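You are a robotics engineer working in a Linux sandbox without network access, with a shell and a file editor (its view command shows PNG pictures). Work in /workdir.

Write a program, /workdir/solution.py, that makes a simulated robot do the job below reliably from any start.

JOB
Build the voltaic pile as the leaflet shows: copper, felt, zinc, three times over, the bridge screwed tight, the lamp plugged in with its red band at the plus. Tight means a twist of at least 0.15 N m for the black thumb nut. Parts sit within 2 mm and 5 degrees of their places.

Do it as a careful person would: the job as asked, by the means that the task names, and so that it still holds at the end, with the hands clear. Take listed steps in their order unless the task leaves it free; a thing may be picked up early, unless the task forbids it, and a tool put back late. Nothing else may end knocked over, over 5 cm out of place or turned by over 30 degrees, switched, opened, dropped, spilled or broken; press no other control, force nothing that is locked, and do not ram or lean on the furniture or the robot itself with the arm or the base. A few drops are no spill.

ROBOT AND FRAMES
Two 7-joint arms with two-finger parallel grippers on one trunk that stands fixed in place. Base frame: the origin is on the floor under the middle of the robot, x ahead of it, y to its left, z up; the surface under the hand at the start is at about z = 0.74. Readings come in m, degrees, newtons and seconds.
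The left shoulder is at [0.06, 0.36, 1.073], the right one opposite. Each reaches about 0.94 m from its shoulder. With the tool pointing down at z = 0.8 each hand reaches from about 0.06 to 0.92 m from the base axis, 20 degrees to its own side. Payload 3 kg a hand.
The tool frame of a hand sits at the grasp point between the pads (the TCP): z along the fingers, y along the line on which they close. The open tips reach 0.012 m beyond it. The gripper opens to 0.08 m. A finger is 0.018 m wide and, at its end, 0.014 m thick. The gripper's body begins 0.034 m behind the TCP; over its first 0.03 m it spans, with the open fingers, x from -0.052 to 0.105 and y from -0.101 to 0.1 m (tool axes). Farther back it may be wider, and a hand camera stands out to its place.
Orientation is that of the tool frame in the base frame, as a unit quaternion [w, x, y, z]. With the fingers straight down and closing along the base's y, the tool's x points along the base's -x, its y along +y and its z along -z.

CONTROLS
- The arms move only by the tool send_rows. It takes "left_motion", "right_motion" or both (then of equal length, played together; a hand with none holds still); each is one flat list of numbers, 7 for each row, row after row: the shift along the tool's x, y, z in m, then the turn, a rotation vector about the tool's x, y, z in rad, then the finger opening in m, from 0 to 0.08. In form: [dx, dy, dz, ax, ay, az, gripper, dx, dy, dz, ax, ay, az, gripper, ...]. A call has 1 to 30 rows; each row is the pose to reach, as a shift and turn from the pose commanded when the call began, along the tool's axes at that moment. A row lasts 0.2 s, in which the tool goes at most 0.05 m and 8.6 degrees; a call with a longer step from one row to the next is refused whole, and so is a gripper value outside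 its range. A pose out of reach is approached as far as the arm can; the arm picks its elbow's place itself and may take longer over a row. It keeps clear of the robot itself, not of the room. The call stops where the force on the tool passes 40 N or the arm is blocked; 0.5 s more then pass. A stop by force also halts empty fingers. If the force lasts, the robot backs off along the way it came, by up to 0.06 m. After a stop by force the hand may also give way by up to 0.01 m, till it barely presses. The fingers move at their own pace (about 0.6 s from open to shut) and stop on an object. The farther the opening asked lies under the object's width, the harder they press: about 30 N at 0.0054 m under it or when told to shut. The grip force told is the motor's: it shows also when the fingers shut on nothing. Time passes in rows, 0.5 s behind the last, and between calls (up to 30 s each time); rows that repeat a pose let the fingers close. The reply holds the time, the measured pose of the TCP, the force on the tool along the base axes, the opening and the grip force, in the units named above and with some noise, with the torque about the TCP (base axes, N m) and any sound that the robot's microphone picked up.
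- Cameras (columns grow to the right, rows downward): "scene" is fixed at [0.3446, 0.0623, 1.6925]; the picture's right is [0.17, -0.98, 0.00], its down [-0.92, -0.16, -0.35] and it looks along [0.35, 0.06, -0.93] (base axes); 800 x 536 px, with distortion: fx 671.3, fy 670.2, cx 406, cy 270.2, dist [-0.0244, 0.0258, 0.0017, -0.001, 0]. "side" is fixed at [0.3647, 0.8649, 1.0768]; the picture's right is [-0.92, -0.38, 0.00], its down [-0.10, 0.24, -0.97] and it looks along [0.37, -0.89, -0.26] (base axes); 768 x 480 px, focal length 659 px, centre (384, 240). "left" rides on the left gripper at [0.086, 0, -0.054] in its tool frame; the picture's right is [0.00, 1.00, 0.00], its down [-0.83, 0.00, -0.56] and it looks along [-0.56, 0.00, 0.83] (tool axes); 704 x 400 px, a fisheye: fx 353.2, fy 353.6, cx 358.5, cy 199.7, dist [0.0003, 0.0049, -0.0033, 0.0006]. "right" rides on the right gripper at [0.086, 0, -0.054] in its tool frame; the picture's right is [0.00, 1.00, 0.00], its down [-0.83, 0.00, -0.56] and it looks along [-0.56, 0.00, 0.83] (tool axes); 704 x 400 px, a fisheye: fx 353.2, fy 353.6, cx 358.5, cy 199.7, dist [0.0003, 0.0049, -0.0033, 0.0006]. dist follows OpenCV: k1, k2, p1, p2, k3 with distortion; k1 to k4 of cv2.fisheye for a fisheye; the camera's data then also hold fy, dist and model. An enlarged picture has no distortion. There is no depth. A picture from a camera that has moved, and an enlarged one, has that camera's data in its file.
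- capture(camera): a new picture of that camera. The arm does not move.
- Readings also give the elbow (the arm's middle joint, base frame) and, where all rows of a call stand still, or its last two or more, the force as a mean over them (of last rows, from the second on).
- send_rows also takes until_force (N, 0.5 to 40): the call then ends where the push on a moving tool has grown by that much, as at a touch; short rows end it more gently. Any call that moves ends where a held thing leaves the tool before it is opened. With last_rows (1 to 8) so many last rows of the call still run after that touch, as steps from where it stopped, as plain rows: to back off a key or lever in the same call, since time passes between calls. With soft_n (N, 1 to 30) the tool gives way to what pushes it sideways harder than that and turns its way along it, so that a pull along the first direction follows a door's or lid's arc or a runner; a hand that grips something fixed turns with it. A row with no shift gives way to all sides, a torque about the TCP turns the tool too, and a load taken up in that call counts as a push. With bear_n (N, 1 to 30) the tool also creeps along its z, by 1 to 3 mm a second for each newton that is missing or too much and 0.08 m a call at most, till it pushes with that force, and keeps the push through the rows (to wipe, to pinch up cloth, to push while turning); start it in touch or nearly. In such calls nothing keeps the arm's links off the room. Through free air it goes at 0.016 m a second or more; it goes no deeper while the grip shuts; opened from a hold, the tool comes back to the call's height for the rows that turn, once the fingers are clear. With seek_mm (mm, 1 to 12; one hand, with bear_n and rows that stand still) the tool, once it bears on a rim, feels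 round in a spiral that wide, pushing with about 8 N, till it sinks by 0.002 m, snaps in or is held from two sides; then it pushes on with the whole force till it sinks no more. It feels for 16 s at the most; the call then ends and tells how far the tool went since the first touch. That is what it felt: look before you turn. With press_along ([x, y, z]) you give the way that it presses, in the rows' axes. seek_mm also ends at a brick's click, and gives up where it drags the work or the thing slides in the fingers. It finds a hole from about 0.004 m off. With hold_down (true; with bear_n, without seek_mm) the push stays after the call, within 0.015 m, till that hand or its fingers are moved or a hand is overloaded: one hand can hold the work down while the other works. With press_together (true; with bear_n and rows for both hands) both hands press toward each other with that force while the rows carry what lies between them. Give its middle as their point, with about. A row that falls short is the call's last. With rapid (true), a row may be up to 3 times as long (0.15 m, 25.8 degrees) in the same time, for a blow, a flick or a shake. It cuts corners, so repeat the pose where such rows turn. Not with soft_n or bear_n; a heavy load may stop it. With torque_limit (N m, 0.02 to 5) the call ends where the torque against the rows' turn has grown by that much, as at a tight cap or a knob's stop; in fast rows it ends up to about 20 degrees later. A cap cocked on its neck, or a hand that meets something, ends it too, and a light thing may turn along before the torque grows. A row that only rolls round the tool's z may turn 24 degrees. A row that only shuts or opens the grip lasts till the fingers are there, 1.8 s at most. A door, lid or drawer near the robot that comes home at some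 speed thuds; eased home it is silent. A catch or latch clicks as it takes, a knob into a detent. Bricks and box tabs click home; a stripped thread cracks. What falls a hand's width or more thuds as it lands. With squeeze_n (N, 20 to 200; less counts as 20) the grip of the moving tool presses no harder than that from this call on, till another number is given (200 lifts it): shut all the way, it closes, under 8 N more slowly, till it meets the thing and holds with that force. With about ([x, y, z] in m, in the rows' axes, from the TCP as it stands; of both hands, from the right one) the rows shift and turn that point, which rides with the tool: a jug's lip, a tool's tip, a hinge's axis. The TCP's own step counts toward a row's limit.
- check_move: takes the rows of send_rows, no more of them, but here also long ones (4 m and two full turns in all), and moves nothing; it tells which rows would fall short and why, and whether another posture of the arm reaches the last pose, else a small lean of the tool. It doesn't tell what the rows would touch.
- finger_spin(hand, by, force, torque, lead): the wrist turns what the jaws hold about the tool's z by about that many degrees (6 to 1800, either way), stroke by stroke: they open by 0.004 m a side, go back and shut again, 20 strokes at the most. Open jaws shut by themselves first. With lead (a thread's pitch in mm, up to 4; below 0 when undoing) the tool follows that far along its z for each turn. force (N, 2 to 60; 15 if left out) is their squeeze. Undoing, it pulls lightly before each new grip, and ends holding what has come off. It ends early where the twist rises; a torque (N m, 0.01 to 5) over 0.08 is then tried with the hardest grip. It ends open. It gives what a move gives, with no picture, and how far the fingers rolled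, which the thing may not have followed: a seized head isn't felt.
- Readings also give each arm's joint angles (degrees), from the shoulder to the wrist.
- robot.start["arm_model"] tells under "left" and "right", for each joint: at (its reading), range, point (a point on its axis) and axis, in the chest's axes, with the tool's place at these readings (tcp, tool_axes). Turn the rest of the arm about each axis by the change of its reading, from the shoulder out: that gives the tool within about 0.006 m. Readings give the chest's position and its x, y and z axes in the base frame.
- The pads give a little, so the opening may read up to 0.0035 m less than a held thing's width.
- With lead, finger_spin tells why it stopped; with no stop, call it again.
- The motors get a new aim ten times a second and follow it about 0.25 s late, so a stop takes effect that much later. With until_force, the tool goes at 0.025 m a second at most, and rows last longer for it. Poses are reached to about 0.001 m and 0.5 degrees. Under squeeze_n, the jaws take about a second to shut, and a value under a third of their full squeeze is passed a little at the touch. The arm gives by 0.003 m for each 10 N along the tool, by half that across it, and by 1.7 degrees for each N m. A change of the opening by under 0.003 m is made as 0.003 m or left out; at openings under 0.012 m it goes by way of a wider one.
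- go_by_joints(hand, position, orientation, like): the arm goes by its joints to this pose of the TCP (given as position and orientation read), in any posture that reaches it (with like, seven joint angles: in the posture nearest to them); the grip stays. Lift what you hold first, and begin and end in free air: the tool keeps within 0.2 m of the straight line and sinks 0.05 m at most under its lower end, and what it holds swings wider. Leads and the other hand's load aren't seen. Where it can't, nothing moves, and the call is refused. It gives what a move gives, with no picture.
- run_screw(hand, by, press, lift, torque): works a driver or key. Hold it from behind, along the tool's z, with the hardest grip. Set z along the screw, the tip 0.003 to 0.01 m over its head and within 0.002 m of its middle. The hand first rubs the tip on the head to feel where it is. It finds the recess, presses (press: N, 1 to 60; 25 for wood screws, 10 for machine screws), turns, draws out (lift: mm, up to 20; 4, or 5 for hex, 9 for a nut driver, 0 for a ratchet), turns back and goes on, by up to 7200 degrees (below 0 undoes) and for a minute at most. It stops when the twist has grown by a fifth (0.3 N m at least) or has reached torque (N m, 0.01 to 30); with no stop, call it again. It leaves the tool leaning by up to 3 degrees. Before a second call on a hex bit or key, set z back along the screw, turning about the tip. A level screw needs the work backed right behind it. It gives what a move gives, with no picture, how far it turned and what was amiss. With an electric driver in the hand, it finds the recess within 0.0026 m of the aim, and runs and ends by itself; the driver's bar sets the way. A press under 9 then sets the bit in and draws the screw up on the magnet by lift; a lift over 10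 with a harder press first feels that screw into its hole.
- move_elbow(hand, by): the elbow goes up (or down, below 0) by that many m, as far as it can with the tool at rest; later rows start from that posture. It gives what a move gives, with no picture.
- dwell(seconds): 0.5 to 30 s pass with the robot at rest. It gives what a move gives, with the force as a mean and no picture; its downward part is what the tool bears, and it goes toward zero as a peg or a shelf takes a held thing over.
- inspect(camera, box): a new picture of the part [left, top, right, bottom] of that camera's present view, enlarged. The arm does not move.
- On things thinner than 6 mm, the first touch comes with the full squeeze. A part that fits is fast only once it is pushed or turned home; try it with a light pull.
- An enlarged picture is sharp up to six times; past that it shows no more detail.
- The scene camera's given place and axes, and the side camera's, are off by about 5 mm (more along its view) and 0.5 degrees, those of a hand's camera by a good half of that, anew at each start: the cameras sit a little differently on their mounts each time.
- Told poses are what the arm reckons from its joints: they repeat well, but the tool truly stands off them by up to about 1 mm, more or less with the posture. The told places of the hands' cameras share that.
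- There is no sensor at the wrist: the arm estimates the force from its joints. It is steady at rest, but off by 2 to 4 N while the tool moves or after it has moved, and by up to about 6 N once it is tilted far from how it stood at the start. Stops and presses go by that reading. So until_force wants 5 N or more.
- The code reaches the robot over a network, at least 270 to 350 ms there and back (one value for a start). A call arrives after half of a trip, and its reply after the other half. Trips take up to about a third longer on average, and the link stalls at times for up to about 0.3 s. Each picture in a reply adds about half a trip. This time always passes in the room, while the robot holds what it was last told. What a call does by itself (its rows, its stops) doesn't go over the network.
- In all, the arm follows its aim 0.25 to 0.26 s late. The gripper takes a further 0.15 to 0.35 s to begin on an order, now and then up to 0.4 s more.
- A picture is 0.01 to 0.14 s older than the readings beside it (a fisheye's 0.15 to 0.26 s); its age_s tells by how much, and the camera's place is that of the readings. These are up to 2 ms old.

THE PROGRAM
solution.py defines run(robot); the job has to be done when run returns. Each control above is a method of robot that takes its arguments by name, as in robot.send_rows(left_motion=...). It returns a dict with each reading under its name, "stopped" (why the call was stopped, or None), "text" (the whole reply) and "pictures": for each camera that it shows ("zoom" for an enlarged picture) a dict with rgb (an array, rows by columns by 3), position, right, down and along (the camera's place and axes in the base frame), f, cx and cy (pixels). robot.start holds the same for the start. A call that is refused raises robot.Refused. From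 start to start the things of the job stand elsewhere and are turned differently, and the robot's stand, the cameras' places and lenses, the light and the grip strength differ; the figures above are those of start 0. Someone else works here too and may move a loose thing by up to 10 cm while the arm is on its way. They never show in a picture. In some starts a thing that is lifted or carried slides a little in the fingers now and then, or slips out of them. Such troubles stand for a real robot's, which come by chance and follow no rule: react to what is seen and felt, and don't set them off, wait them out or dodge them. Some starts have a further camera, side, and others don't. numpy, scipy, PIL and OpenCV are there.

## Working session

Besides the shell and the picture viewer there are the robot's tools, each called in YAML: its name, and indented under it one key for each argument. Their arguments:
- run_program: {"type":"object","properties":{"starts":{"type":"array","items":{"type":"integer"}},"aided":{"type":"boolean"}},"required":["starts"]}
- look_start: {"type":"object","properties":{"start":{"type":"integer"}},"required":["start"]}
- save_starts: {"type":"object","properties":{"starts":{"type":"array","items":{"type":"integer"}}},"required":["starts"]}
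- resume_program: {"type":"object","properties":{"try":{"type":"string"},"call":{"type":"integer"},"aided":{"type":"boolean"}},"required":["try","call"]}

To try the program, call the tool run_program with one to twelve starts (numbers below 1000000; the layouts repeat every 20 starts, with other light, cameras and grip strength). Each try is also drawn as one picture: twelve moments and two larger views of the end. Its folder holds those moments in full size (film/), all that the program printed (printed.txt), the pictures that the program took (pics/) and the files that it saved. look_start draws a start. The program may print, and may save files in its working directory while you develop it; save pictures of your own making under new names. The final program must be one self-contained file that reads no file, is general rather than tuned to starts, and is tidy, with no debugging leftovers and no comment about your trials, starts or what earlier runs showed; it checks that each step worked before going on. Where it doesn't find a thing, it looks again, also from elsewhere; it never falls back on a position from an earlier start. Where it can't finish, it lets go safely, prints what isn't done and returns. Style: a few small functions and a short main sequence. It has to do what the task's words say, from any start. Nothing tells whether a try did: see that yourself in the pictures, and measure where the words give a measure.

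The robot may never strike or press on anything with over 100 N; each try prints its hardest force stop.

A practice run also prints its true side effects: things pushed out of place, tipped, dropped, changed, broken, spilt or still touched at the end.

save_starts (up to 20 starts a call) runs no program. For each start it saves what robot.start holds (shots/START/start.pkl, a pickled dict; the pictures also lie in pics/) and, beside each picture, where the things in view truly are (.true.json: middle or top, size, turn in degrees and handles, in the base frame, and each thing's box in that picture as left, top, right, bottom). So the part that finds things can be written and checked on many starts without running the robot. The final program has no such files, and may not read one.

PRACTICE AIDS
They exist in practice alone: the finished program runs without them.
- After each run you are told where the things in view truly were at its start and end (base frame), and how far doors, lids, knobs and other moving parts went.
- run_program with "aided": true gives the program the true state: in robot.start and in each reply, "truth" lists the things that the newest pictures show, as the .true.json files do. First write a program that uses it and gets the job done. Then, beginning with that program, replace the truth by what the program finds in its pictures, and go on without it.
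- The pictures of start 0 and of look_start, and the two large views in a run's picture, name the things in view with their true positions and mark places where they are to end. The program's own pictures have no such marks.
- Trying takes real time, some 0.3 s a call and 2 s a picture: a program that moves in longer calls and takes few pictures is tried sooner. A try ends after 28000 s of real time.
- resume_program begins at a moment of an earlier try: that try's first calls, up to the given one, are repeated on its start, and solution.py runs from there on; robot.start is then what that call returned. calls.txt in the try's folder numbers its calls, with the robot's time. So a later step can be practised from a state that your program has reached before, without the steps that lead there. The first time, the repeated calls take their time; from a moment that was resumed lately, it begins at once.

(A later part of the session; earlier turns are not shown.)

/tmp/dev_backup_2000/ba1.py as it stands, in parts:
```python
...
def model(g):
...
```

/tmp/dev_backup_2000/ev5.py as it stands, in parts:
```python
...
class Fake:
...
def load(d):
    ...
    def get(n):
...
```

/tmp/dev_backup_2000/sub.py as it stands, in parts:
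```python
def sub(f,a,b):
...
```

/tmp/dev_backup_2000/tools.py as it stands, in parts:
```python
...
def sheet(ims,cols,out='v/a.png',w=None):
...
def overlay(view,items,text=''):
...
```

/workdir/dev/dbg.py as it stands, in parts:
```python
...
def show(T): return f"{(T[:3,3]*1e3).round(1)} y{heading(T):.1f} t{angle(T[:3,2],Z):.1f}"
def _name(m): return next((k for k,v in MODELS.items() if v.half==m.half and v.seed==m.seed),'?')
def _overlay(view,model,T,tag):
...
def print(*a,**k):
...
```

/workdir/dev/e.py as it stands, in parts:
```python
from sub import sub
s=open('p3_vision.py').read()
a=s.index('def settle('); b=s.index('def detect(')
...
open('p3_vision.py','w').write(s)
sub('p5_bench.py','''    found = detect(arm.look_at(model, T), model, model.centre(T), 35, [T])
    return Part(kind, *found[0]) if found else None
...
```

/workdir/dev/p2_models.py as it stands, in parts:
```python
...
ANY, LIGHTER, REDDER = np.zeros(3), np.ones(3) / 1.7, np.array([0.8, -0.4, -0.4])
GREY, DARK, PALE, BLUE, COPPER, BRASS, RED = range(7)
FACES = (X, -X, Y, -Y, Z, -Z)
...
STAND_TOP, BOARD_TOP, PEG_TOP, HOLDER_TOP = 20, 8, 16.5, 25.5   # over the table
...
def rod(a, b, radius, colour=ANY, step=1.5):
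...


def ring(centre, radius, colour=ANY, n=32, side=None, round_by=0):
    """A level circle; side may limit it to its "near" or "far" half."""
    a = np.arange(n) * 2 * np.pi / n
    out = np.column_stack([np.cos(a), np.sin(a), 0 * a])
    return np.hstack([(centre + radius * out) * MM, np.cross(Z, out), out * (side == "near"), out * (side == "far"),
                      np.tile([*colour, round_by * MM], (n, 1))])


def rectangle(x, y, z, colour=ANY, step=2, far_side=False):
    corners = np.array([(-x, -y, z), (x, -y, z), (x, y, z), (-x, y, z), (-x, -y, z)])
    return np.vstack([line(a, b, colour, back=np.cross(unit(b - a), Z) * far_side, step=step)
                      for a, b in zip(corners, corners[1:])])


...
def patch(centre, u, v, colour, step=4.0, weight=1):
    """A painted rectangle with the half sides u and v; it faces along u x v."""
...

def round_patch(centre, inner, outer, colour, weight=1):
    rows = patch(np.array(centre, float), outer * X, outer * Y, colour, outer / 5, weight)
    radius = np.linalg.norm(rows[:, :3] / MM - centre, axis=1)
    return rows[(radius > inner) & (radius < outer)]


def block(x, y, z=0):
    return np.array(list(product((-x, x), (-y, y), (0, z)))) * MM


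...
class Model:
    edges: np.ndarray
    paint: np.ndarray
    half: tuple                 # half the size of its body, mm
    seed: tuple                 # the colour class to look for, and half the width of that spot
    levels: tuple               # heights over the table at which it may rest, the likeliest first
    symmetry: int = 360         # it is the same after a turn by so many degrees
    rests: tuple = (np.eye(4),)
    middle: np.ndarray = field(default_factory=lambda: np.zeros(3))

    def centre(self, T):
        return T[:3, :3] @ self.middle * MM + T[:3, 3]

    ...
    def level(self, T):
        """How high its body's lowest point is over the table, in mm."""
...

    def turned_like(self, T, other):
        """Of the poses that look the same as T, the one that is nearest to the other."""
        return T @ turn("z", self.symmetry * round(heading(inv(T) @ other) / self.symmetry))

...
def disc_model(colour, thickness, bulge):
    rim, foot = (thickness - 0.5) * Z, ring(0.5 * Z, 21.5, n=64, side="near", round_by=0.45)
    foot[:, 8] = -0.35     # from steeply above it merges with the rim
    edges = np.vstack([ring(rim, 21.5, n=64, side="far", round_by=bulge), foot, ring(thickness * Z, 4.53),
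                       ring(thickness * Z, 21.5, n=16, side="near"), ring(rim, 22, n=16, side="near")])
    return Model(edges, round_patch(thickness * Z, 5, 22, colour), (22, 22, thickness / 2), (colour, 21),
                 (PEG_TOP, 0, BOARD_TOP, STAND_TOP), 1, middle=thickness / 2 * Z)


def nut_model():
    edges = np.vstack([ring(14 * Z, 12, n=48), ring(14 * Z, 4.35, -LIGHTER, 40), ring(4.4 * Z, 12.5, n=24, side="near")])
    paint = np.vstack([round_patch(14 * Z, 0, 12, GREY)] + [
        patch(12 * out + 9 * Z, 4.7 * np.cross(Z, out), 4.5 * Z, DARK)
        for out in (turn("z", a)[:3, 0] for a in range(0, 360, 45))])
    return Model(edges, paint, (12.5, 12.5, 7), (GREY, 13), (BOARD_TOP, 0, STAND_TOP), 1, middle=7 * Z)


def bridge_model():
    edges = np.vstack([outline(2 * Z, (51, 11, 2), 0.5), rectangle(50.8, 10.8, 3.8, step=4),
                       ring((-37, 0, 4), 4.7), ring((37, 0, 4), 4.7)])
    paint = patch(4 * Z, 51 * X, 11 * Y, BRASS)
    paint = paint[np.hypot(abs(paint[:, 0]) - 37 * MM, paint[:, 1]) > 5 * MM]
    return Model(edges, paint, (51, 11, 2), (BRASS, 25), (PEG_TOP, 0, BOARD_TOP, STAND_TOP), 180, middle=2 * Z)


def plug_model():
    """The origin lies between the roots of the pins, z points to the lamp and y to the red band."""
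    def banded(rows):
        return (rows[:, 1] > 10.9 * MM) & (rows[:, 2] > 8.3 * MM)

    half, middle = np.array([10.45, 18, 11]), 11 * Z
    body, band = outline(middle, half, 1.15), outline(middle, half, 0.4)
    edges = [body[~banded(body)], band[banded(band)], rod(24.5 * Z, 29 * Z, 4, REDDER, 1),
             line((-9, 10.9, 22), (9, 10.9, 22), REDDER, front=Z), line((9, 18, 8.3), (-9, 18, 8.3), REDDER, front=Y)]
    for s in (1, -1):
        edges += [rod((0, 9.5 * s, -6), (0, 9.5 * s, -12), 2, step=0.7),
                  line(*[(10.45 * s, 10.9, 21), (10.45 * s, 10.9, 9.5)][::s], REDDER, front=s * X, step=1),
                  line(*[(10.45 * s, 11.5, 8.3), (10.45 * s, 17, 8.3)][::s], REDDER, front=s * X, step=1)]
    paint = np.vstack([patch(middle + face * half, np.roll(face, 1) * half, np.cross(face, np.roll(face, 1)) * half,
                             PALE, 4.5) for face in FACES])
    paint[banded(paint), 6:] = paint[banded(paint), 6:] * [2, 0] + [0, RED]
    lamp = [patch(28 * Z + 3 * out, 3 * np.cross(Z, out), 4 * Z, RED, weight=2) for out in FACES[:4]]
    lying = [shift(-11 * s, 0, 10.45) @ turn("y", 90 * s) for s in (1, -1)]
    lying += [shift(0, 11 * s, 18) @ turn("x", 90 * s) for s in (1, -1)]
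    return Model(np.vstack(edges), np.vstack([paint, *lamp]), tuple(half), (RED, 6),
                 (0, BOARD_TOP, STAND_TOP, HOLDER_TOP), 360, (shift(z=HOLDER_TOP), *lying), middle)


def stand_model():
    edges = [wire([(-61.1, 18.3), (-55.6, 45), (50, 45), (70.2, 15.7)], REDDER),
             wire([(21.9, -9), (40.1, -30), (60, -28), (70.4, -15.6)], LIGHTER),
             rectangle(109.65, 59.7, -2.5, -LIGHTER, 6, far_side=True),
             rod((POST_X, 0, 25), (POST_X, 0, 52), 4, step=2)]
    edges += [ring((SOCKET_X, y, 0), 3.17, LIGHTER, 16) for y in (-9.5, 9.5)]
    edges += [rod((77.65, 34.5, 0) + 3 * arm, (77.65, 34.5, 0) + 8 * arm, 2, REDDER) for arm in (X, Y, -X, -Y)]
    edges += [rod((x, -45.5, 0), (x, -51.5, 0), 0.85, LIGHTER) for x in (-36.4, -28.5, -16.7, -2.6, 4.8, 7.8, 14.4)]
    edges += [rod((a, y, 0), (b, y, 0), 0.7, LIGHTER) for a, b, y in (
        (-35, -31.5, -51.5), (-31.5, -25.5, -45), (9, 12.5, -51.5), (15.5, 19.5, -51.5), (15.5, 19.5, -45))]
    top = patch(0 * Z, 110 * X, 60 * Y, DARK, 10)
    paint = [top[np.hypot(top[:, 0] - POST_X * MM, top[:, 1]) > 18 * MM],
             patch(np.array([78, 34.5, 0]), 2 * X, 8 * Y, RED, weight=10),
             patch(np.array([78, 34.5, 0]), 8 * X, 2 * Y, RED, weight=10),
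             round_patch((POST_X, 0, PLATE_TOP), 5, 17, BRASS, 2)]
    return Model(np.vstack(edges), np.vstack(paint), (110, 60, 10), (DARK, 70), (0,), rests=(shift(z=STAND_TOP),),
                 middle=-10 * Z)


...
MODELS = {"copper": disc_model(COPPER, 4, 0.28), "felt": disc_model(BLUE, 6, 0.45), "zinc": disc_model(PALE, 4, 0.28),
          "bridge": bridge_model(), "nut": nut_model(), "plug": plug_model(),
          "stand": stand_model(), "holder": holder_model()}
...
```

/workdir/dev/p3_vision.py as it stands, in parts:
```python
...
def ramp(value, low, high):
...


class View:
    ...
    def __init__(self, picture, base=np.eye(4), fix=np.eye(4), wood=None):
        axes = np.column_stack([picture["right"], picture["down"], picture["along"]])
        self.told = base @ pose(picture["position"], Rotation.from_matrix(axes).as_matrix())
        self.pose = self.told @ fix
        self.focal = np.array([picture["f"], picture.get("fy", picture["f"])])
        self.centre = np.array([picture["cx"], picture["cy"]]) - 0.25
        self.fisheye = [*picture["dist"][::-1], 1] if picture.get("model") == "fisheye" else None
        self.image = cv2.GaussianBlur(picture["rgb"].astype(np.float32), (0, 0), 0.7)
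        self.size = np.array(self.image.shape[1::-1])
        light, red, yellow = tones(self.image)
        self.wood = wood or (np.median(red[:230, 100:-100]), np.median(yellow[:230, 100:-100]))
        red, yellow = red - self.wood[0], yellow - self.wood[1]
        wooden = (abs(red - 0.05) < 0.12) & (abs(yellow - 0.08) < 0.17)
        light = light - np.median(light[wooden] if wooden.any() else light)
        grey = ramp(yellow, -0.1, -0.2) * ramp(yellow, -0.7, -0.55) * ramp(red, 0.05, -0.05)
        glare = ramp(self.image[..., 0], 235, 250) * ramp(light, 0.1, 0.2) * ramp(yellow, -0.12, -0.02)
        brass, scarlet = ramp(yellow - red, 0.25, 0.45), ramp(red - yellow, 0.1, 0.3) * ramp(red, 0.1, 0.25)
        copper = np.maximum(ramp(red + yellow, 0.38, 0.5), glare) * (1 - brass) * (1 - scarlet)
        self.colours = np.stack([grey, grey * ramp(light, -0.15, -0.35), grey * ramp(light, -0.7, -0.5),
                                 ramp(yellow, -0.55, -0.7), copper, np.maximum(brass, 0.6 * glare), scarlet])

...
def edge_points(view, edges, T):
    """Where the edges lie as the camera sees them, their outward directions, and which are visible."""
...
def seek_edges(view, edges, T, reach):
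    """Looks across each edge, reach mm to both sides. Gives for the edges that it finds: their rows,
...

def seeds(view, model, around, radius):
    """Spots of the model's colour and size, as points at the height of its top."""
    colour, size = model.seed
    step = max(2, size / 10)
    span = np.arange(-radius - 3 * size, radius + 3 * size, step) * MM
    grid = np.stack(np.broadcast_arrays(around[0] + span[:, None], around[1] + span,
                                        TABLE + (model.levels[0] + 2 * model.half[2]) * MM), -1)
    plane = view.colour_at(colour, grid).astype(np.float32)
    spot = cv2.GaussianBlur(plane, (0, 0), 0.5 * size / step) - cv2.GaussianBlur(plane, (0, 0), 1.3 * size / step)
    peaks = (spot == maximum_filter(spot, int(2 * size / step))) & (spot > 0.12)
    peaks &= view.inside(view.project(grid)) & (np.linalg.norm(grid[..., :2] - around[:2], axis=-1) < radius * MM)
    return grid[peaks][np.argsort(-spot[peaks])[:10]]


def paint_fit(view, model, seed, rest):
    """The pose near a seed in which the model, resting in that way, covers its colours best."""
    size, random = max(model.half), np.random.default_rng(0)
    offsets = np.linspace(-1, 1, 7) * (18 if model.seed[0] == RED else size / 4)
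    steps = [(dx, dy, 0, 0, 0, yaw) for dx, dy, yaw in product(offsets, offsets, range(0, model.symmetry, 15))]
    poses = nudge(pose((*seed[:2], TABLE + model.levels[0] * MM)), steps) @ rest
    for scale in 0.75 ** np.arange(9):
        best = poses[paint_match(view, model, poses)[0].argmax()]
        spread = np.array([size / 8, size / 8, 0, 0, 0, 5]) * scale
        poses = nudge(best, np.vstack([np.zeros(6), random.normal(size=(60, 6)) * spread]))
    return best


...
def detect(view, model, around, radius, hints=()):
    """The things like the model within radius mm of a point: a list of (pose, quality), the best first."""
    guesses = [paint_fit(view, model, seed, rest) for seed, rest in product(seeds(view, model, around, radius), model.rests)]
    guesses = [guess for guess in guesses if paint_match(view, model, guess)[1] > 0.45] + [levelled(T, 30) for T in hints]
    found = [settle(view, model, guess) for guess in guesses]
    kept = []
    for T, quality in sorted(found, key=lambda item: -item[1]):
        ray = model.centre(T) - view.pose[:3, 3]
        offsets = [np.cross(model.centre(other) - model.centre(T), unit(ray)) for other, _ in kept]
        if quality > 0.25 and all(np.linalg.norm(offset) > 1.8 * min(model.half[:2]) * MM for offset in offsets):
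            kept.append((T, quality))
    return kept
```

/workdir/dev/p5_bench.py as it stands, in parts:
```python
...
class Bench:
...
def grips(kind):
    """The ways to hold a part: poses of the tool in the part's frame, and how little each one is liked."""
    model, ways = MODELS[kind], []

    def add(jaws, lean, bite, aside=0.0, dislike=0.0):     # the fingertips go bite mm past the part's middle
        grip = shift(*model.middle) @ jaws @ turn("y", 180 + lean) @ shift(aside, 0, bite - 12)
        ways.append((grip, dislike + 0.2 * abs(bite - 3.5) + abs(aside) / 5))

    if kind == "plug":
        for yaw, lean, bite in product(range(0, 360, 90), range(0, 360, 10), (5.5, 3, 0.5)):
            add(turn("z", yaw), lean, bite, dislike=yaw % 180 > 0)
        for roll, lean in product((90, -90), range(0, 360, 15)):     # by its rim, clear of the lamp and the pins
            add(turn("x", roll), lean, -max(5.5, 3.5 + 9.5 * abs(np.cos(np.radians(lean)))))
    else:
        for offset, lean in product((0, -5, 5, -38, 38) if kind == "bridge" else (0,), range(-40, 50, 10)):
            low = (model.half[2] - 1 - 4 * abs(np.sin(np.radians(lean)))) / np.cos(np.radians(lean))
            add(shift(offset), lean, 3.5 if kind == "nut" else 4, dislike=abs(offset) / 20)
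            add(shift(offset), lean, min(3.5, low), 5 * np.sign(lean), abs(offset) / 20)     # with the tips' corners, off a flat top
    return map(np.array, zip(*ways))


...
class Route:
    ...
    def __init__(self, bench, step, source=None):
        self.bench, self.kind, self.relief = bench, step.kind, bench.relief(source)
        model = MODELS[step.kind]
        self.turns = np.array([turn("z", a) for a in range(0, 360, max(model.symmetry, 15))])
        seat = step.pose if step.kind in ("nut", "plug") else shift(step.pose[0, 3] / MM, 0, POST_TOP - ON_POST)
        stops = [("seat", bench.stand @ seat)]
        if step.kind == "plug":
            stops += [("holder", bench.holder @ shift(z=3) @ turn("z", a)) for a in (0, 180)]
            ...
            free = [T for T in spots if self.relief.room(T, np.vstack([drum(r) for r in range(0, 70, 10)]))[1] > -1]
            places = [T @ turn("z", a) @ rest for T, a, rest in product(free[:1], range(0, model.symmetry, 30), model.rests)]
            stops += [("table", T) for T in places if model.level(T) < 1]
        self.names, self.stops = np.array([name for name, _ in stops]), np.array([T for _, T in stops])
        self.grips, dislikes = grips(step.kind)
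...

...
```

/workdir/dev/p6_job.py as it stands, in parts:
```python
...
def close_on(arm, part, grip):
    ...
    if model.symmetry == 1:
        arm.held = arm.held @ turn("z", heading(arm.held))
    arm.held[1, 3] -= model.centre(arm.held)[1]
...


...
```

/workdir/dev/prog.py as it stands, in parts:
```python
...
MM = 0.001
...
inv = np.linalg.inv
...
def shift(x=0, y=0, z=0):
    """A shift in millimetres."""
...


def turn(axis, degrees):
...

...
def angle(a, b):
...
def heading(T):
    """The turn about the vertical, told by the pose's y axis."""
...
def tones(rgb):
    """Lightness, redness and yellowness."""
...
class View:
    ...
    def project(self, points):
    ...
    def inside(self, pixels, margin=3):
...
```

View /workdir/v/a.png

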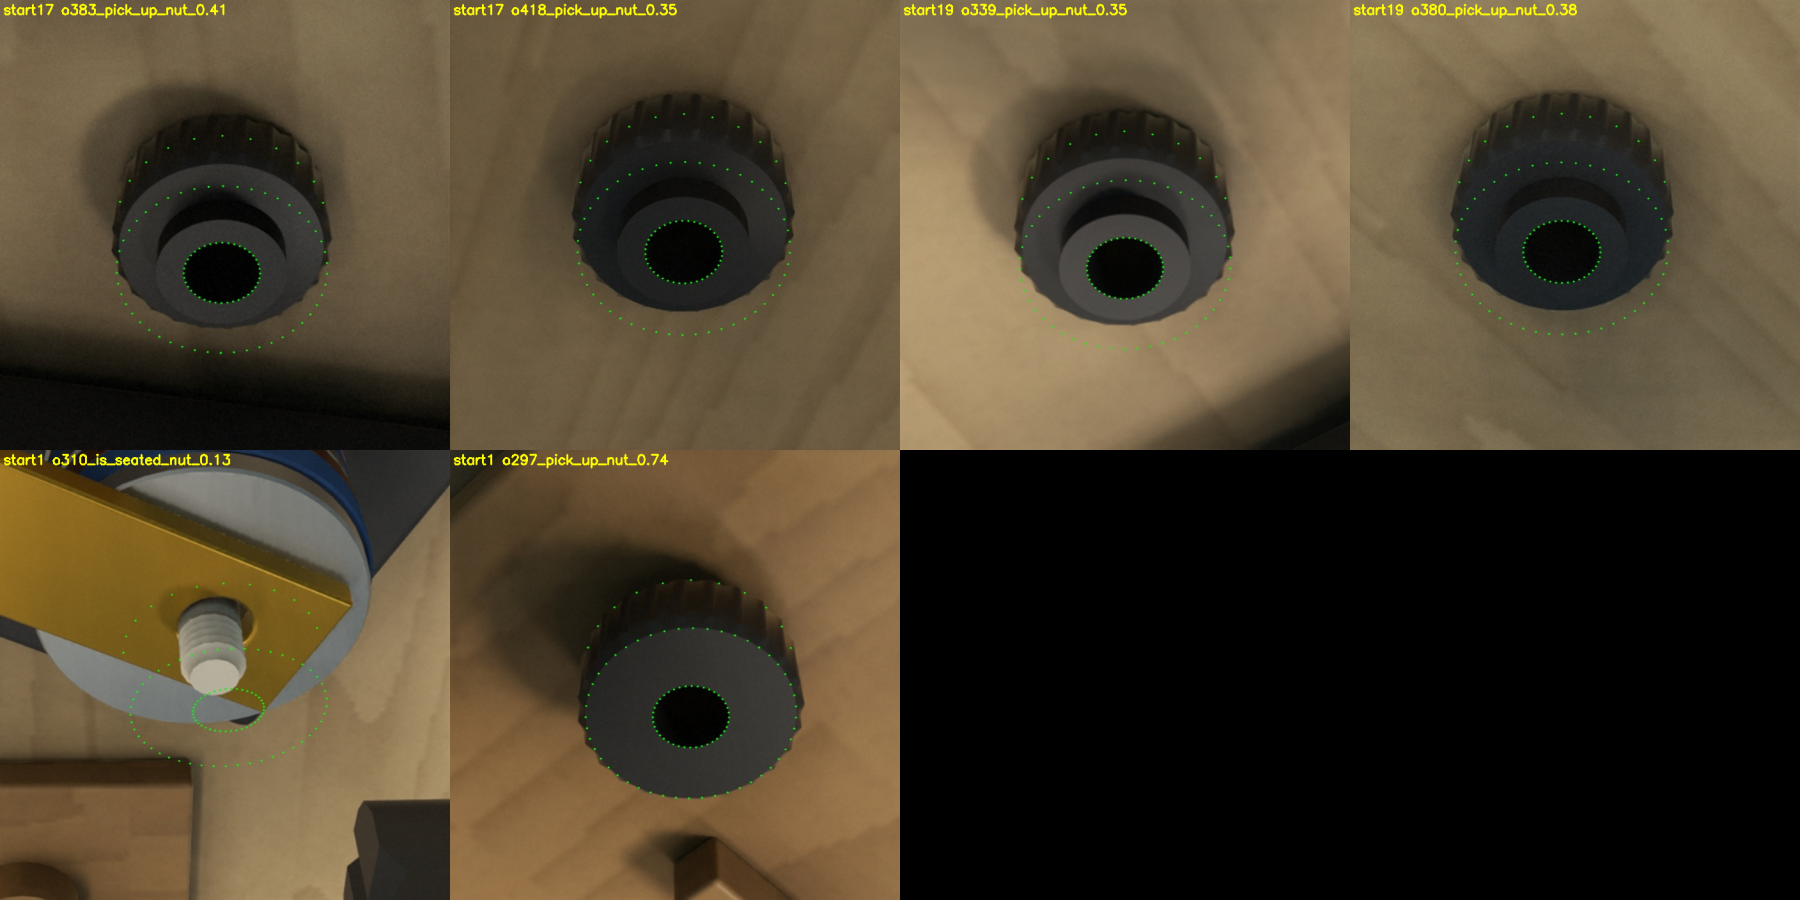

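```bash
cd /workdir/dev; cat > e4.py <<'E'
from ev5 import *
from tools import overlay
L,ps,view=load('../runs/038_start1'); ims=[]
c=np.array([.534,.124,.767])
for n in sorted(ps):
    if 310<n<400:
        v=view(n); u=v.project(c)
        if v.inside(u,30):
            s=np.linalg.norm(v.project(c+[0,.04,0])-u); 
            x0,y0=np.maximum(0,(u-s).astype(int)); im=np.clip(v.image,0,255).astype(np.uint8)[y0:y0+int(2*s),x0:x0+int(2*s)]
            im=cv2.resize(im,(300,300)); cv2.putText(im,f'{n} s{s/40:.1f}',(5,20),0,.6,(255,255,0),1); ims.append(im)
print(len(ims)); sheet(ims[:12],6,w=300)
E
OMP_NUM_THREADS=1 python3 e4.py
```

```text
9
```

View /workdir/v/a.png

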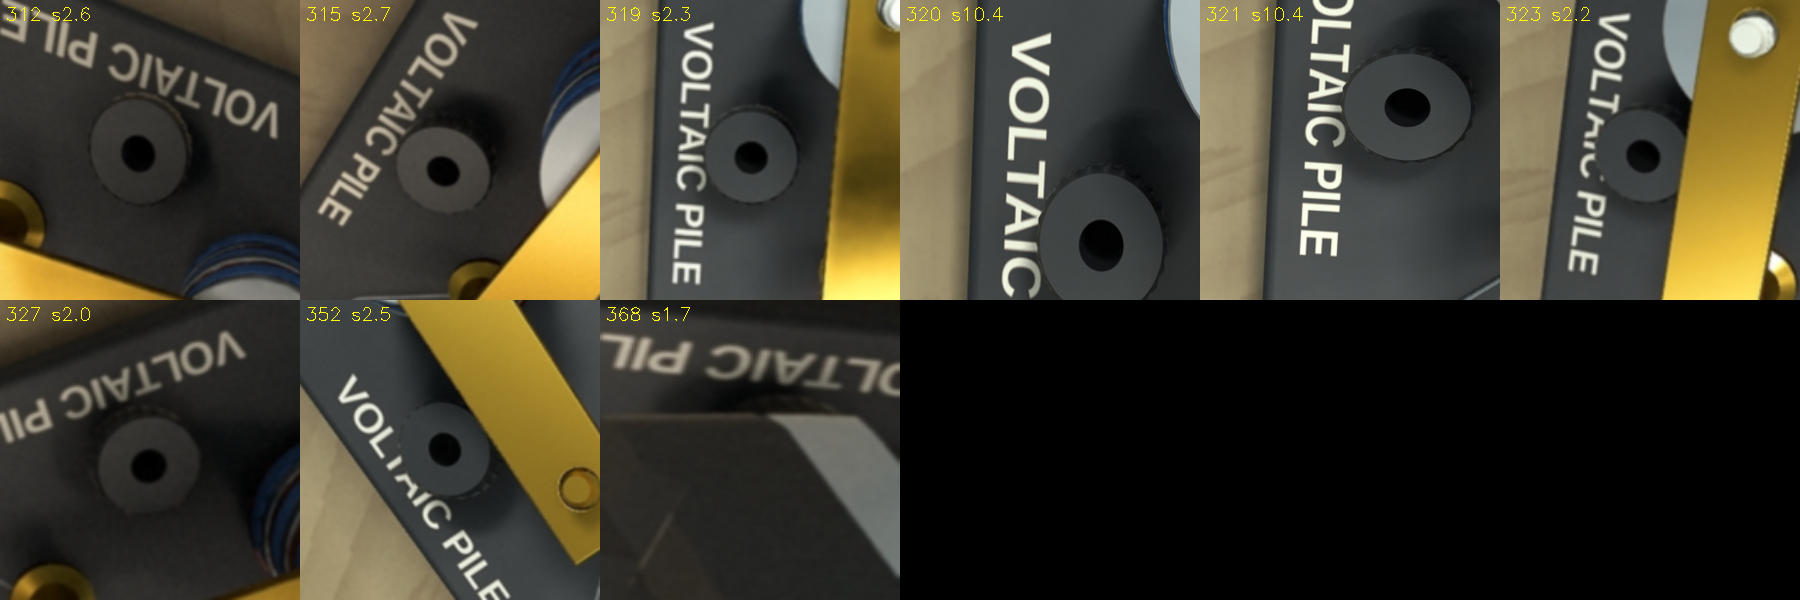

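```bash
cd /workdir/dev; cat > e5.py <<'E'
from ev5 import *
def light(v):
    l,r,y=P.tones(v.image); r=r-v.wood[0]; y=y-v.wood[1]; w=(abs(r-.05)<.12)&(abs(y-.08)<.17); return l-np.median(l[w] if w.any() else l), w.mean()
def at(l,v,p): u=v.project(p).round().astype(int); return l[u[:,1],u[:,0]]
ringp=lambda c,r: c+np.array([[r*np.cos(a),r*np.sin(a),0] for a in np.arange(0,6.28,.5)])*1e-3
for d in sorted(glob.glob('../runs/038*')+glob.glob('../runs/034*')):
    L,ps,view=load(d); out=[]
    for n,who,xyz,q in re.findall(r'\[(\d+) \d+s\]\s+fit (scan|pick_up|check_load) nut \[(.*?)\].* q(\S+)',L):
        if float(q)<.6 or len(out)>5: continue
        v=view(int(n)); c=np.array(xyz.split(),float)/1e3+[0,0,.014]; l,w=light(v)
        out.append('%s %.1f/%.1f'%(who[0],np.median(at(l,v,ringp(c,2))),np.median(at(l,v,ringp(c,8)))))
    print(d[8:],out)
L,ps,view=load('../runs/038_start1')
for n in (312,315,319,320,321,323,327,352):
    v=view(n); l,w=light(v); c=np.array([.534,.124,.774])
    try: print(n,'%.1f/%.1f'%(np.median(at(l,v,ringp(c,2))),np.median(at(l,v,ringp(c,8)))),np.percentile(l,[.1,1,5,20]),w.round(2))
    except: pass
E
OMP_NUM_THREADS=1 python3 e5.py
```

```text
034_start10 ['s -2.1/-0.7', 's -2.1/-0.7']
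034_start11 ['s -1.9/-0.5', 's -1.8/-0.5', 'p -2.6/-0.7', 'c -2.7/-1.3', 'c -2.7/-1.3', 'p -2.5/-0.6']
034_start13 ['s -1.8/-0.5', 's -1.7/-0.6']
034_start14 ['s -1.5/-0.3', 's -0.3/-0.4', 'p -2.6/-0.5', 'c -0.9/-1.2', 'c -0.8/-1.2', 'c -0.9/-1.2']
034_start15 ['s -1.8/-0.5', 's -2.6/-0.7', 'p -2.6/-0.6', 'c -2.7/-1.1', 'c -2.7/-1.1', 'p -2.4/-0.8']
034_start8 ['s -2.2/-0.2', 's -2.3/-0.5', 'p -2.5/-0.5', 'c -2.5/-0.9', 'c -2.5/-0.9', 'p -2.5/-0.6']
038_start0 ['s -2.2/-0.4', 's -2.2/-0.3', 'p -2.6/-0.5', 'p -2.4/-0.3', 'c -2.6/-0.9', 'c -2.6/-0.9']
038_start1 ['s -2.2/-0.2', 's -2.4/-0.4', 's -2.0/-0.4', 'p -2.4/-0.6']
038_start10 ['s -2.1/-0.7', 's -2.1/-0.7', 'p -2.4/-0.6', 's -2.6/-0.7', 'p -1.8/-0.9', 'c -1.5/-1.0']
038_start17 ['s -2.0/-0.3', 's -2.2/-0.4', 'p -2.5/-0.6', 'p -2.4/-0.4', 'c -2.4/-0.8', 'c -2.4/-0.8']
038_start18 ['s -1.9/-0.5', 's -2.1/-0.6']
038_start19 ['s -2.1/-0.4', 's -2.1/-0.3', 'p -2.5/-0.6', 's -2.2/-0.7', 's -2.5/-0.9', 's -2.6/-0.9']
312 -2.6/-0.9 [-2.2  -1.44 -1.15 -0.74] 0.53
315 -2.5/-0.5 [-2.11 -1.3  -0.99 -0.67] 0.63
319 -3.0/-0.8 [-1.89 -1.43 -1.01 -0.58] 0.69
320 -2.8/-0.7 [-2.95 -2.11 -1.4  -0.81] 0.34
321 -2.8/-0.7 [-2.97 -2.11 -1.42 -0.9 ] 0.34
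323 -2.3/-0.8 [-1.91 -1.35 -0.94 -0.65] 0.7
327 -2.6/-0.8 [-2.29 -1.49 -1.1  -0.52] 0.73
352 -2.7/-0.9 [-1.97 -1.17 -0.92 -0.6 ] 0.6
```

```bash
cd /workdir/dev; python3 - <<'E'
from sub import sub
sub('p2_models.py','GREY, DARK, PALE, BLUE, COPPER, BRASS, RED = range(7)','GREY, DARK, BLACK, PALE, BLUE, COPPER, BRASS, RED = range(8)')
sub('p3_vision.py','''        self.colours = np.stack([grey, grey * ramp(light, -0.15, -0.35), grey * ramp(light, -0.7, -0.5),
                                 ramp(yellow, -0.55, -0.7), copper, np.maximum(brass, 0.6 * glare), scarlet])''','''        self.colours = np.stack([grey, grey * ramp(light, -0.15, -0.35), ramp(light, -1.3, -1.9), grey * ramp(light, -0.7, -0.5),
                                 ramp(yellow, -0.55, -0.7), copper, np.maximum(brass, 0.6 * glare), scarlet])''')
s=open('p2_models.py').read()
old=s[s.index('def ring(centre'):s.index('def rectangle(')]
s=s.replace(old,'''def ring(centre, radius, colour=ANY, n=32, side=None, round_by=0, face=ANY):
    """A level circle; side may limit it to its "near" or "far" half. If it bounds a face, the whole circle
    shows while that face does, or the near half while it doesn't."""
    a = np.arange(n) * 2 * np.pi / n
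    out = np.column_stack([np.cos(a), np.sin(a), 0 * a])
    front, back = {"near": (out, 0 * out + face), "far": (0 * out, out), None: (0 * out + face, 0 * out)}[side]
    return np.hstack([(centre + radius * out) * MM, np.cross(Z, out), front, back, np.tile([*colour, round_by * MM], (n, 1))])


''')
old=s[s.index('def round_patch('):s.index('def block(')]
s=s.replace(old,'''def round_patch(centre, inner, outer, colour, weight=1, up=1):
    rows = patch(np.array(centre, float), outer * X, up * outer * Y, colour, outer / 5, weight)
    radius = np.linalg.norm(rows[:, :3] / MM - centre, axis=1)
    return rows[(radius > inner) & (radius < outer)]


''')
old=s[s.index('def nut_model():'):s.index('def bridge_model():')]
s=s.replace(old,'''def nut_model():
    """A knurled head on a narrow collar."""
    edges = [ring(0 * Z, 7.4, face=-Z), rod(5 * Z, 13.4 * Z, 12.4, step=2)]
    paint = [patch(12 * out + 9 * Z, 4.7 * np.cross(Z, out), 4.5 * Z, DARK)
             for out in (turn("z", a)[:3, 0] for a in range(0, 360, 45))]
    for up, head, bore in ((1, 14 * Z, 14 * Z), (-1, 4.4 * Z, 0 * Z)):
        edges += [ring(head, 12, n=48, face=up * Z), ring(head, 12.5, n=24, side="near", face=up * Z),
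                  ring(bore, 4.35, -LIGHTER, 40, face=up * Z)]
        paint += [round_patch(head, 4.5, 12, GREY, up=up), round_patch(bore, 0, 3.8, BLACK, up=up)]
    rests = (np.eye(4), shift(z=14) @ turn("y", 180), shift(-9, 0, 12.5) @ turn("y", 90))
    return Model(np.vstack(edges), np.vstack(paint), (12.5, 12.5, 7), {GREY: 13, BLACK: 4}, (BOARD_TOP, 0, STAND_TOP), 1,
                 rests, 7 * Z)


''')
s=s.replace('''    seed: tuple                 # the colour class to look for, and half the width of that spot''','''    spots: dict                 # the colour classes to look for, each with half the width of its spot''')
s=s.replace('(colour, 21),','{colour: 21},').replace('(BRASS, 25),','{BRASS: 25},').replace('(RED, 6),','{RED: 6},').replace('(DARK, 70),','{DARK: 70},')
s=s.replace('''    def turned_like(self''','''    def turnings(self, rest, step):
        """The turns about the vertical in which it looks different when it rests that way."""
        return range(0, self.symmetry if abs(rest[2, 2]) > 0.5 else 360, step)

    def turned_like(self''')
open('p2_models.py','w').write(s)
sub('p3_vision.py','''def seeds(view, model, around, radius):
    """Spots of the model's colour and size, as points at the height of its top."""
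    colour, size = model.seed
    step''','''def seeds(view, model, colour, around, radius):
    """Spots like the model's of that colour, as points at the height of its top."""
    size = model.spots[colour]
    step''')
sub('p3_vision.py','(18 if model.seed[0] == RED else size / 4)','(18 if RED in model.spots else size / 4)')
sub('p3_vision.py','range(0, model.symmetry, 15))]','model.turnings(rest, 15))]')
sub('p3_vision.py','''    guesses = [paint_fit(view, model, seed, rest) for seed, rest in product(seeds(view, model, around, radius), model.rests)]
''','''    guesses = [paint_fit(view, model, seed, rest) for colour in model.spots
               for seed, rest in product(seeds(view, model, colour, around, radius), model.rests)]
''')
sub('p6_job.py','turn("z", heading(arm.held))','turn("z", heading(inv(arm.held)))')
sub('dbg.py','v.seed==m.seed','v.spots==m.spots')
# planner
sub('p5_bench.py','''        for offset, lean in product((0, -5, 5, -38, 38) if kind == "bridge" else (0,), range(-40, 50, 10)):
            low = (model.half[2] - 1 - 4 * abs(np.sin(np.radians(lean)))) / np.cos(np.radians(lean))
            add(shift(offset), lean, 3.5 if kind == "nut" else 4, dislike=abs(offset) / 20)
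            add(shift(offset), lean, min(3.5, low), 5 * np.sign(lean), abs(offset) / 20)     # with the tips' corners, off a flat top
''','''        holds = {"bridge": [shift(x) for x in (0, -5, 5, -38, 38)], "nut": [np.eye(4), turn("y", 180)]}
        for jaws, lean in product(holds.get(kind, [np.eye(4)]), range(-50, 60, 10)):
            low = (model.half[2] - 1 - 4 * abs(np.sin(np.radians(lean)))) / np.cos(np.radians(lean))
            add(jaws, lean, 3.5 if kind == "nut" else 4)
            add(jaws, lean, min(3.5, low), 5 * np.sign(lean))     # with the tips' corners, off a flat top
''')
sub('p5_bench.py','ways.append((grip, dislike + 0.2 * abs(bite - 3.5) + abs(aside) / 5))','ways.append((grip, dislike + 0.2 * abs(bite - 3.5) + abs(aside) / 5 + abs(jaws[0, 3]) / MM / 20))')
sub('p5_bench.py','''            places = [T @ turn("z", a) @ rest for T, a, rest in product(free[:1], range(0, model.symmetry, 30), model.rests)]
            stops += [("table", T) for T in places if model.level(T) < 1]
''','''            places = [T @ turn("z", a) @ rest for T, rest in product(free[:1], model.rests) for a in model.turnings(rest, 30)]
            stops += [("table", T) for T in places if model.level(T) < 1]
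''')
E
grep -n "seed" p*.py | grep -v prog; ./mk.sh dbg.py
cat > e6.py <<'E'
from ev5 import *
from tools import overlay
M=P.MODELS['nut']; ims=[]
for run,n,c in [('038_start17',383,(.538,.007,.747)),('038_start17',418,(.411,-.1,.747)),('038_start19',339,(.561,0,.747)),('038_start1',319,(.534,.124,.767)),('038_start1',321,(.534,.124,.767)),('038_start1',323,(.534,.124,.767)),('038_start1',327,(.534,.124,.767)),('038_start1',297,(.69,-.185,.755))]:
    L,ps,view=load('../runs/'+run); v=view(n); t=time.time(); D=P.detect(v,M,np.array(c),150 if v.focal[0]<900 else 35)
    print(run,n,'t%.1f'%(time.time()-t),[((M.centre(T)-c)*1e3).round(1).tolist()+[round(P.angle(T[:3,2],P.Z)),round(float(q),2)] for T,q in D])
    ims.append(overlay(v,[(M,T) for T,q in D]))
    T=D[0][0]
    if T[2,2]<0:
        out=[]
        for g in (M.edges[:32],M.edges[32:40],M.edges[152:200],M.edges[64+24:64+48],M.edges[224:]):
            rows,px,nrm,sc,iv=P.seek_edges(v,g,T,1.0); miss=-np.sum((v.project(P.edge_points(v,rows,T)[0])-px)*nrm,1)/sc; out.append((len(miss),round(float(np.median(miss)),2) if len(miss) else 0))
        print('   ',out)
sheet(ims,4,w=450)
E
OMP_NUM_THREADS=1 python3 e6.py
```

```text
p3_vision.py:140:def seeds(view, model, colour, around, radius):
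p3_vision.py:154:def paint_fit(view, model, seed, rest):
p3_vision.py:155:    """The pose near a seed in which the model, resting in that way, covers its colours best."""
p3_vision.py:159:    poses = nudge(pose((*seed[:2], TABLE + model.levels[0] * MM)), steps) @ rest
p3_vision.py:185:    guesses = [paint_fit(view, model, seed, rest) for colour in model.spots
p3_vision.py:186:               for seed, rest in product(seeds(view, model, colour, around, radius), model.rests)]
built
038_start17 383 t3.4 [[1.0, -1.3, 0.0, 180, 0.45]]
    [(30, -0.09), (8, 0.42), (48, -0.0), (11, -0.07), (9, -0.31)]
038_start17 418 t0.9 [[1.3, 1.5, 0.0, 180, 0.4]]
    [(27, -0.1), (8, 0.59), (40, -0.03), (11, -0.01), (2, -0.18)]
038_start19 339 t1.4 [[0.5, -1.3, 0.0, 180, 0.5]]
    [(32, -0.11), (8, 0.6), (48, -0.0), (11, -0.09), (0, 0)]
038_start1 319 t2.8 [[0.2, 0.2, -0.0, 0, 0.87]]
038_start1 321 t1.1 [[0.3, 0.3, -0.0, 0, 0.88]]
038_start1 323 t2.4 [[0.1, 0.3, -0.0, 0, 0.6], [-32.3, 108.1, 5.2, 85, 0.46], [77.5, 52.6, -6.5, 90, 0.36]]
038_start1 327 t4.1 [[2.7, -1.3, -0.0, 0, 0.89]]
038_start1 297 t1.2 [[1.2, -0.8, 0.0, 0, 0.7]]
```

View /workdir/v/a.png

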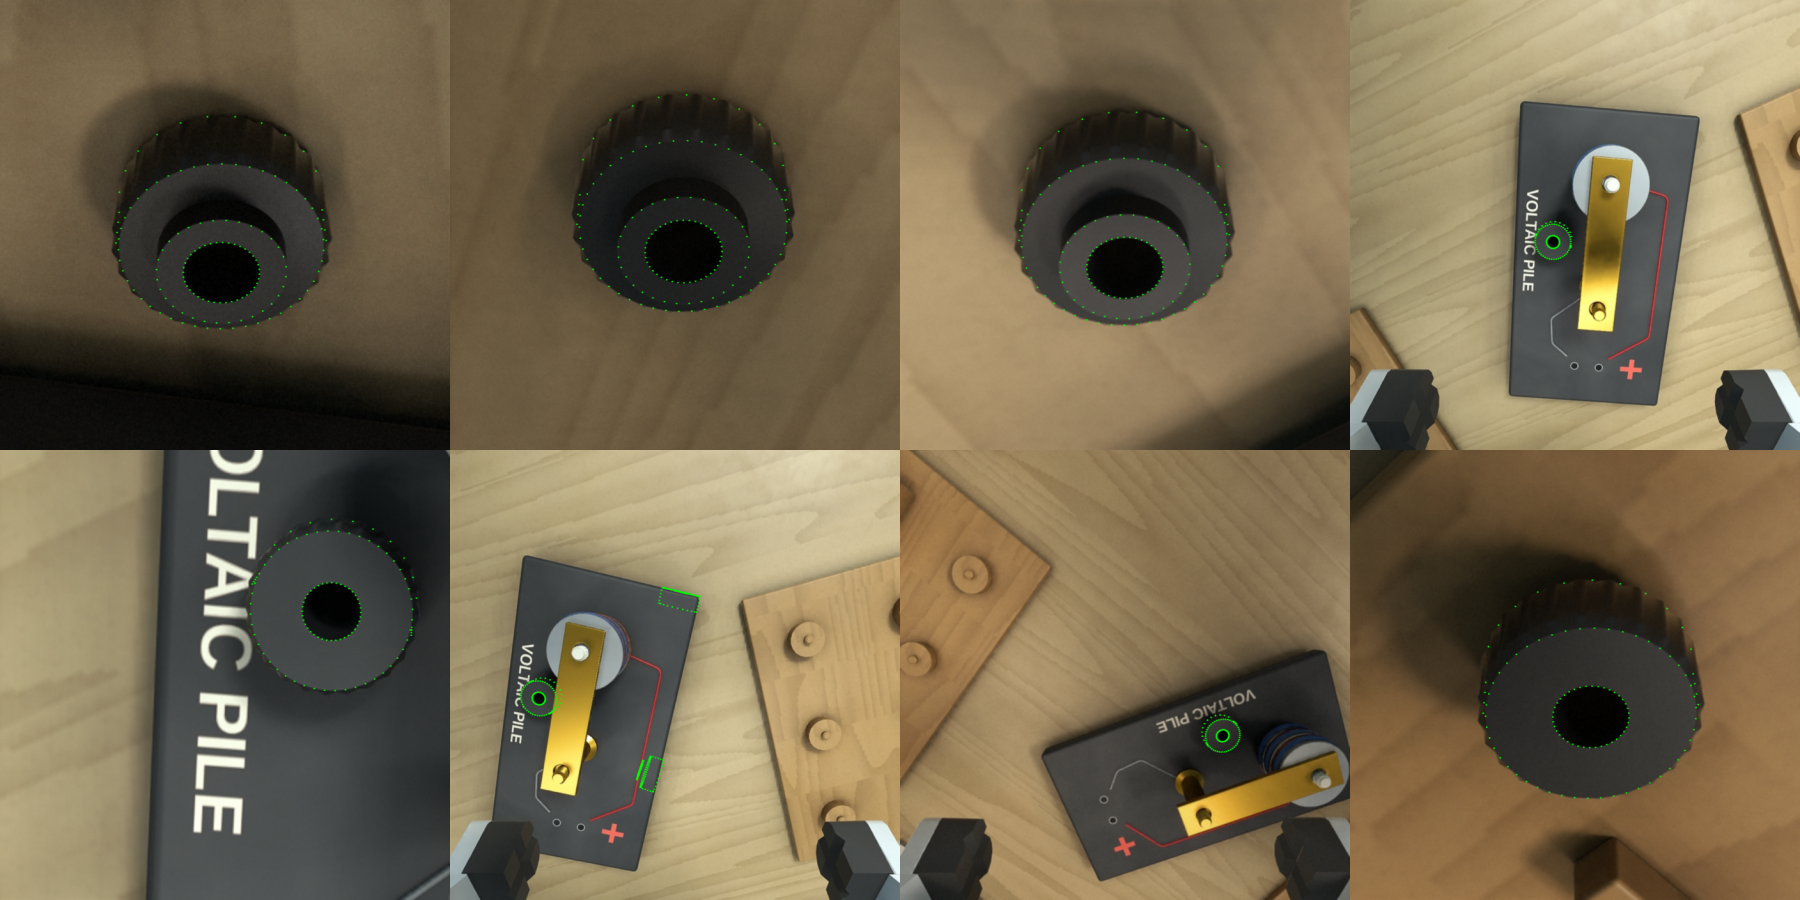

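```bash
cd /workdir/dev; cat x8.py; cat plan.py mc.py; sed -n '/^class Route/,$p' p5_bench.py | head -30
```

```text
def run(robot):
    s=robot.start
    print(s['left_joint angles'], s['left_position'], s['left_orientation'], s['text'][:600])
    try: print([j['range'] for j in s['arm_model']['left']['joints']])
    except Exception as e: print('no model',e)
    arm=Arm.__new__(Arm); arm.robot,arm.side,arm.sign=robot,'left',1; arm.shoulder=np.array([.06,.36,1.073]); arm.base=np.eye(4); arm.jaws=80; arm.load=None; arm.note(s)
    print(show(arm.pose), arm.strain(arm.pose), arm.twist(arm.pose))
    goal=hand_pose((.679,.065,.956),-25,20)
    for i in range(2):
        arm.move(goal); print(show(arm.pose), arm.reply['left_joint angles'], arm.reply['text'][:900])
# offline planning from the true places
import sys,time,pickle
from tools import truth
import prog as P
from prog import *
np.set_printoptions(suppress=True,precision=2,linewidth=200)
KN={'copper disc':'copper','felt disc':'felt','zinc disc':'zinc','brass bridge':'bridge','black thumb nut':'nut','lamp plug':'plug'}
class R: pass
def bench_of(i):
    r=R(); r.start=pickle.load(open(f'/workdir/shots/{i}/start.pkl','rb')); b=Bench(r)
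    for t in truth(i):
        c=np.array(t['centre']); k=KN.get(t['name'])
        if t['name']=='pile stand': b.stand=pose((*c[:2],.76))@turn('z',t['yaw'])
        elif k and k!='plug': b.loose.append(Part(k,pose(c)@shift(z=-MODELS[k].half[2])@turn('z',t['yaw'])))
    b.note_boards()
    sockets=(b.stand@shift(SOCKET_X,0,20))[:3,3]
    if min(arm.strain(hand_pose(sockets,arm.bearing(sockets))) for arm in b.arms)>=3.2:
        arm=b.arm_for(b.holder[:3,3]); b.stand=shift(*unit((arm.shoulder-sockets)*[1,1,0])*38)@b.stand; print('drawn',i)
    return b
if __name__=='__main__':
    print([t for t in truth(10) if 'plug' in t['name'] or 'stand' in t['name']])
    for i in range(20):
        b=bench_of(i); out=[]
        for step in list(b.todo[:-1]):
            routes={p:Route(b,step,p) for p in b.loose if p.kind==step.kind}
            p=min(routes,key=lambda p:routes[p].best_pick(p)[0]); c,arm,g=routes[p].best_pick(p)
            out.append(f'{arm.side[0]}{c:.1f}/{angle(g[:3,2],-Z):.0f}'); b.loose.remove(p); b.placed.append(b.todo.pop(0))
        print(i,' '.join(out))
from plan import *
rng=np.random.default_rng(0)
import collections,cv2
from tools import sheet
kinds=sys.argv[2:]; ims=[]
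for kind in kinds:
  for i in map(int,sys.argv[1].split(',')):
    b=bench_of(i); k=[s.kind for s in b.todo].index(kind)
    for step in b.todo[:k+1]:
        p=[p for p in b.loose if p.kind==step.kind]
        if p: b.loose.remove(p[0])
    b.placed,b.todo=b.todo[:k],b.todo[k:]; step=b.todo[0]; m=MODELS[kind]; rel=b.relief()
    im=np.repeat(np.clip((rel.layers[0]-TABLE)*4000+40,0,255).astype(np.uint8)[...,None],3,2); res=collections.Counter(); t0=time.time()
    route=Route(b,step)
    while sum(res.values())<250:
        T=pose((rng.uniform(.4,b.wall+.03),rng.uniform(-.38,.48),TABLE))@turn('z',rng.uniform(0,360))@m.rests[rng.integers(1,len(m.rests)) if len(m.rests)>1 else 0]
        pts=carry(T,np.vstack(solids(kind))); hull=cv2.convexHull(rel.cells(pts)); mask=np.zeros(im.shape[:2],np.uint8); cv2.fillConvexPoly(mask,hull,1)
        wall=b.wall; b.wall=2; H=b.relief().layers[0] if sum(res.values())==0 else H; b.wall=wall
        h=H[mask>0]; top=h.max()
        if (h>top-.001).mean()<.6 or top>TABLE+.021 or (TABLE+.009<top<TABLE+.0195) or top>TABLE+.0205: continue
        T[2,3]+=top-TABLE; part=Part(kind,T); route.relief=b.relief(part); c=route.best_pick(part)[0]
        res[bool(np.isfinite(c)),int(abs(T[2,1])>.9)]+=1; cv2.circle(im,tuple(map(int,rel.cells(m.centre(T)))),3,(255,0,0) if np.isinf(c) else (0,255,0) if c<5 else (255,255,0),-1)
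    print(kind,i,dict(res),round(time.time()-t0)); ims.append(np.ascontiguousarray(im[230:720,130:430][::-1].transpose(1,0,2)[::-1]))
sheet(ims,4)
class Route:
    """The ways to get a part to its seat. It may be put down and taken anew on the bare table in front,
    to change hands or the grip, and the plug also upright in its holder."""

    def __init__(self, bench, step, source=None):
        self.bench, self.kind, self.relief = bench, step.kind, bench.relief(source)
        model = MODELS[step.kind]
        self.turns = np.array([turn("z", a) for a in range(0, 360, max(model.symmetry, 15))])
        seat = step.pose if step.kind in ("nut", "plug") else shift(step.pose[0, 3] / MM, 0, POST_TOP - ON_POST)
        stops = [("seat", bench.stand @ seat)]
        if step.kind == "plug":
            stops += [("holder", bench.holder @ shift(z=3) @ turn("z", a)) for a in (0, 180)]
        for y in (-0.18, 0.03, 0.24):
            spots = [pose((x, y, TABLE)) for x in (0.47, 0.41)]
            free = [T for T in spots if self.relief.room(T, np.vstack([drum(r) for r in range(0, 70, 10)]))[1] > -1]
            places = [T @ turn("z", a) @ rest for T, rest in product(free[:1], model.rests) for a in model.turnings(rest, 30)]
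            stops += [("table", T) for T in places if model.level(T) < 1]
        self.names, self.stops = np.array([name for name, _ in stops]), np.array([T for _, T in stops])
        self.grips, dislikes = grips(step.kind)
        costs = np.array([self.stop_costs(arm, self.grips).min(1) for arm in bench.arms])     # arm, stop, grip
        self.to_go = np.where(self.names == "seat", 0, np.inf)
        for _ in range(4):
            self.in_hand = (costs + self.to_go[:, None]).min(1) + dislikes
            self.to_go = np.minimum(self.to_go, 6 + (costs + self.in_hand[:, None]).min((0, 2)))

    def costs(self, arm, places, grips):
        """How awkward it is to hold the part at each place, in each of its like turns, with each grip."""
        hands = places[:, None, None] @ self.turns[:, None] @ grips
        costs = arm.strain(hands)
        jaws = np.broadcast_to(jaws_for(self.kind, grips).round(), costs.shape)
```

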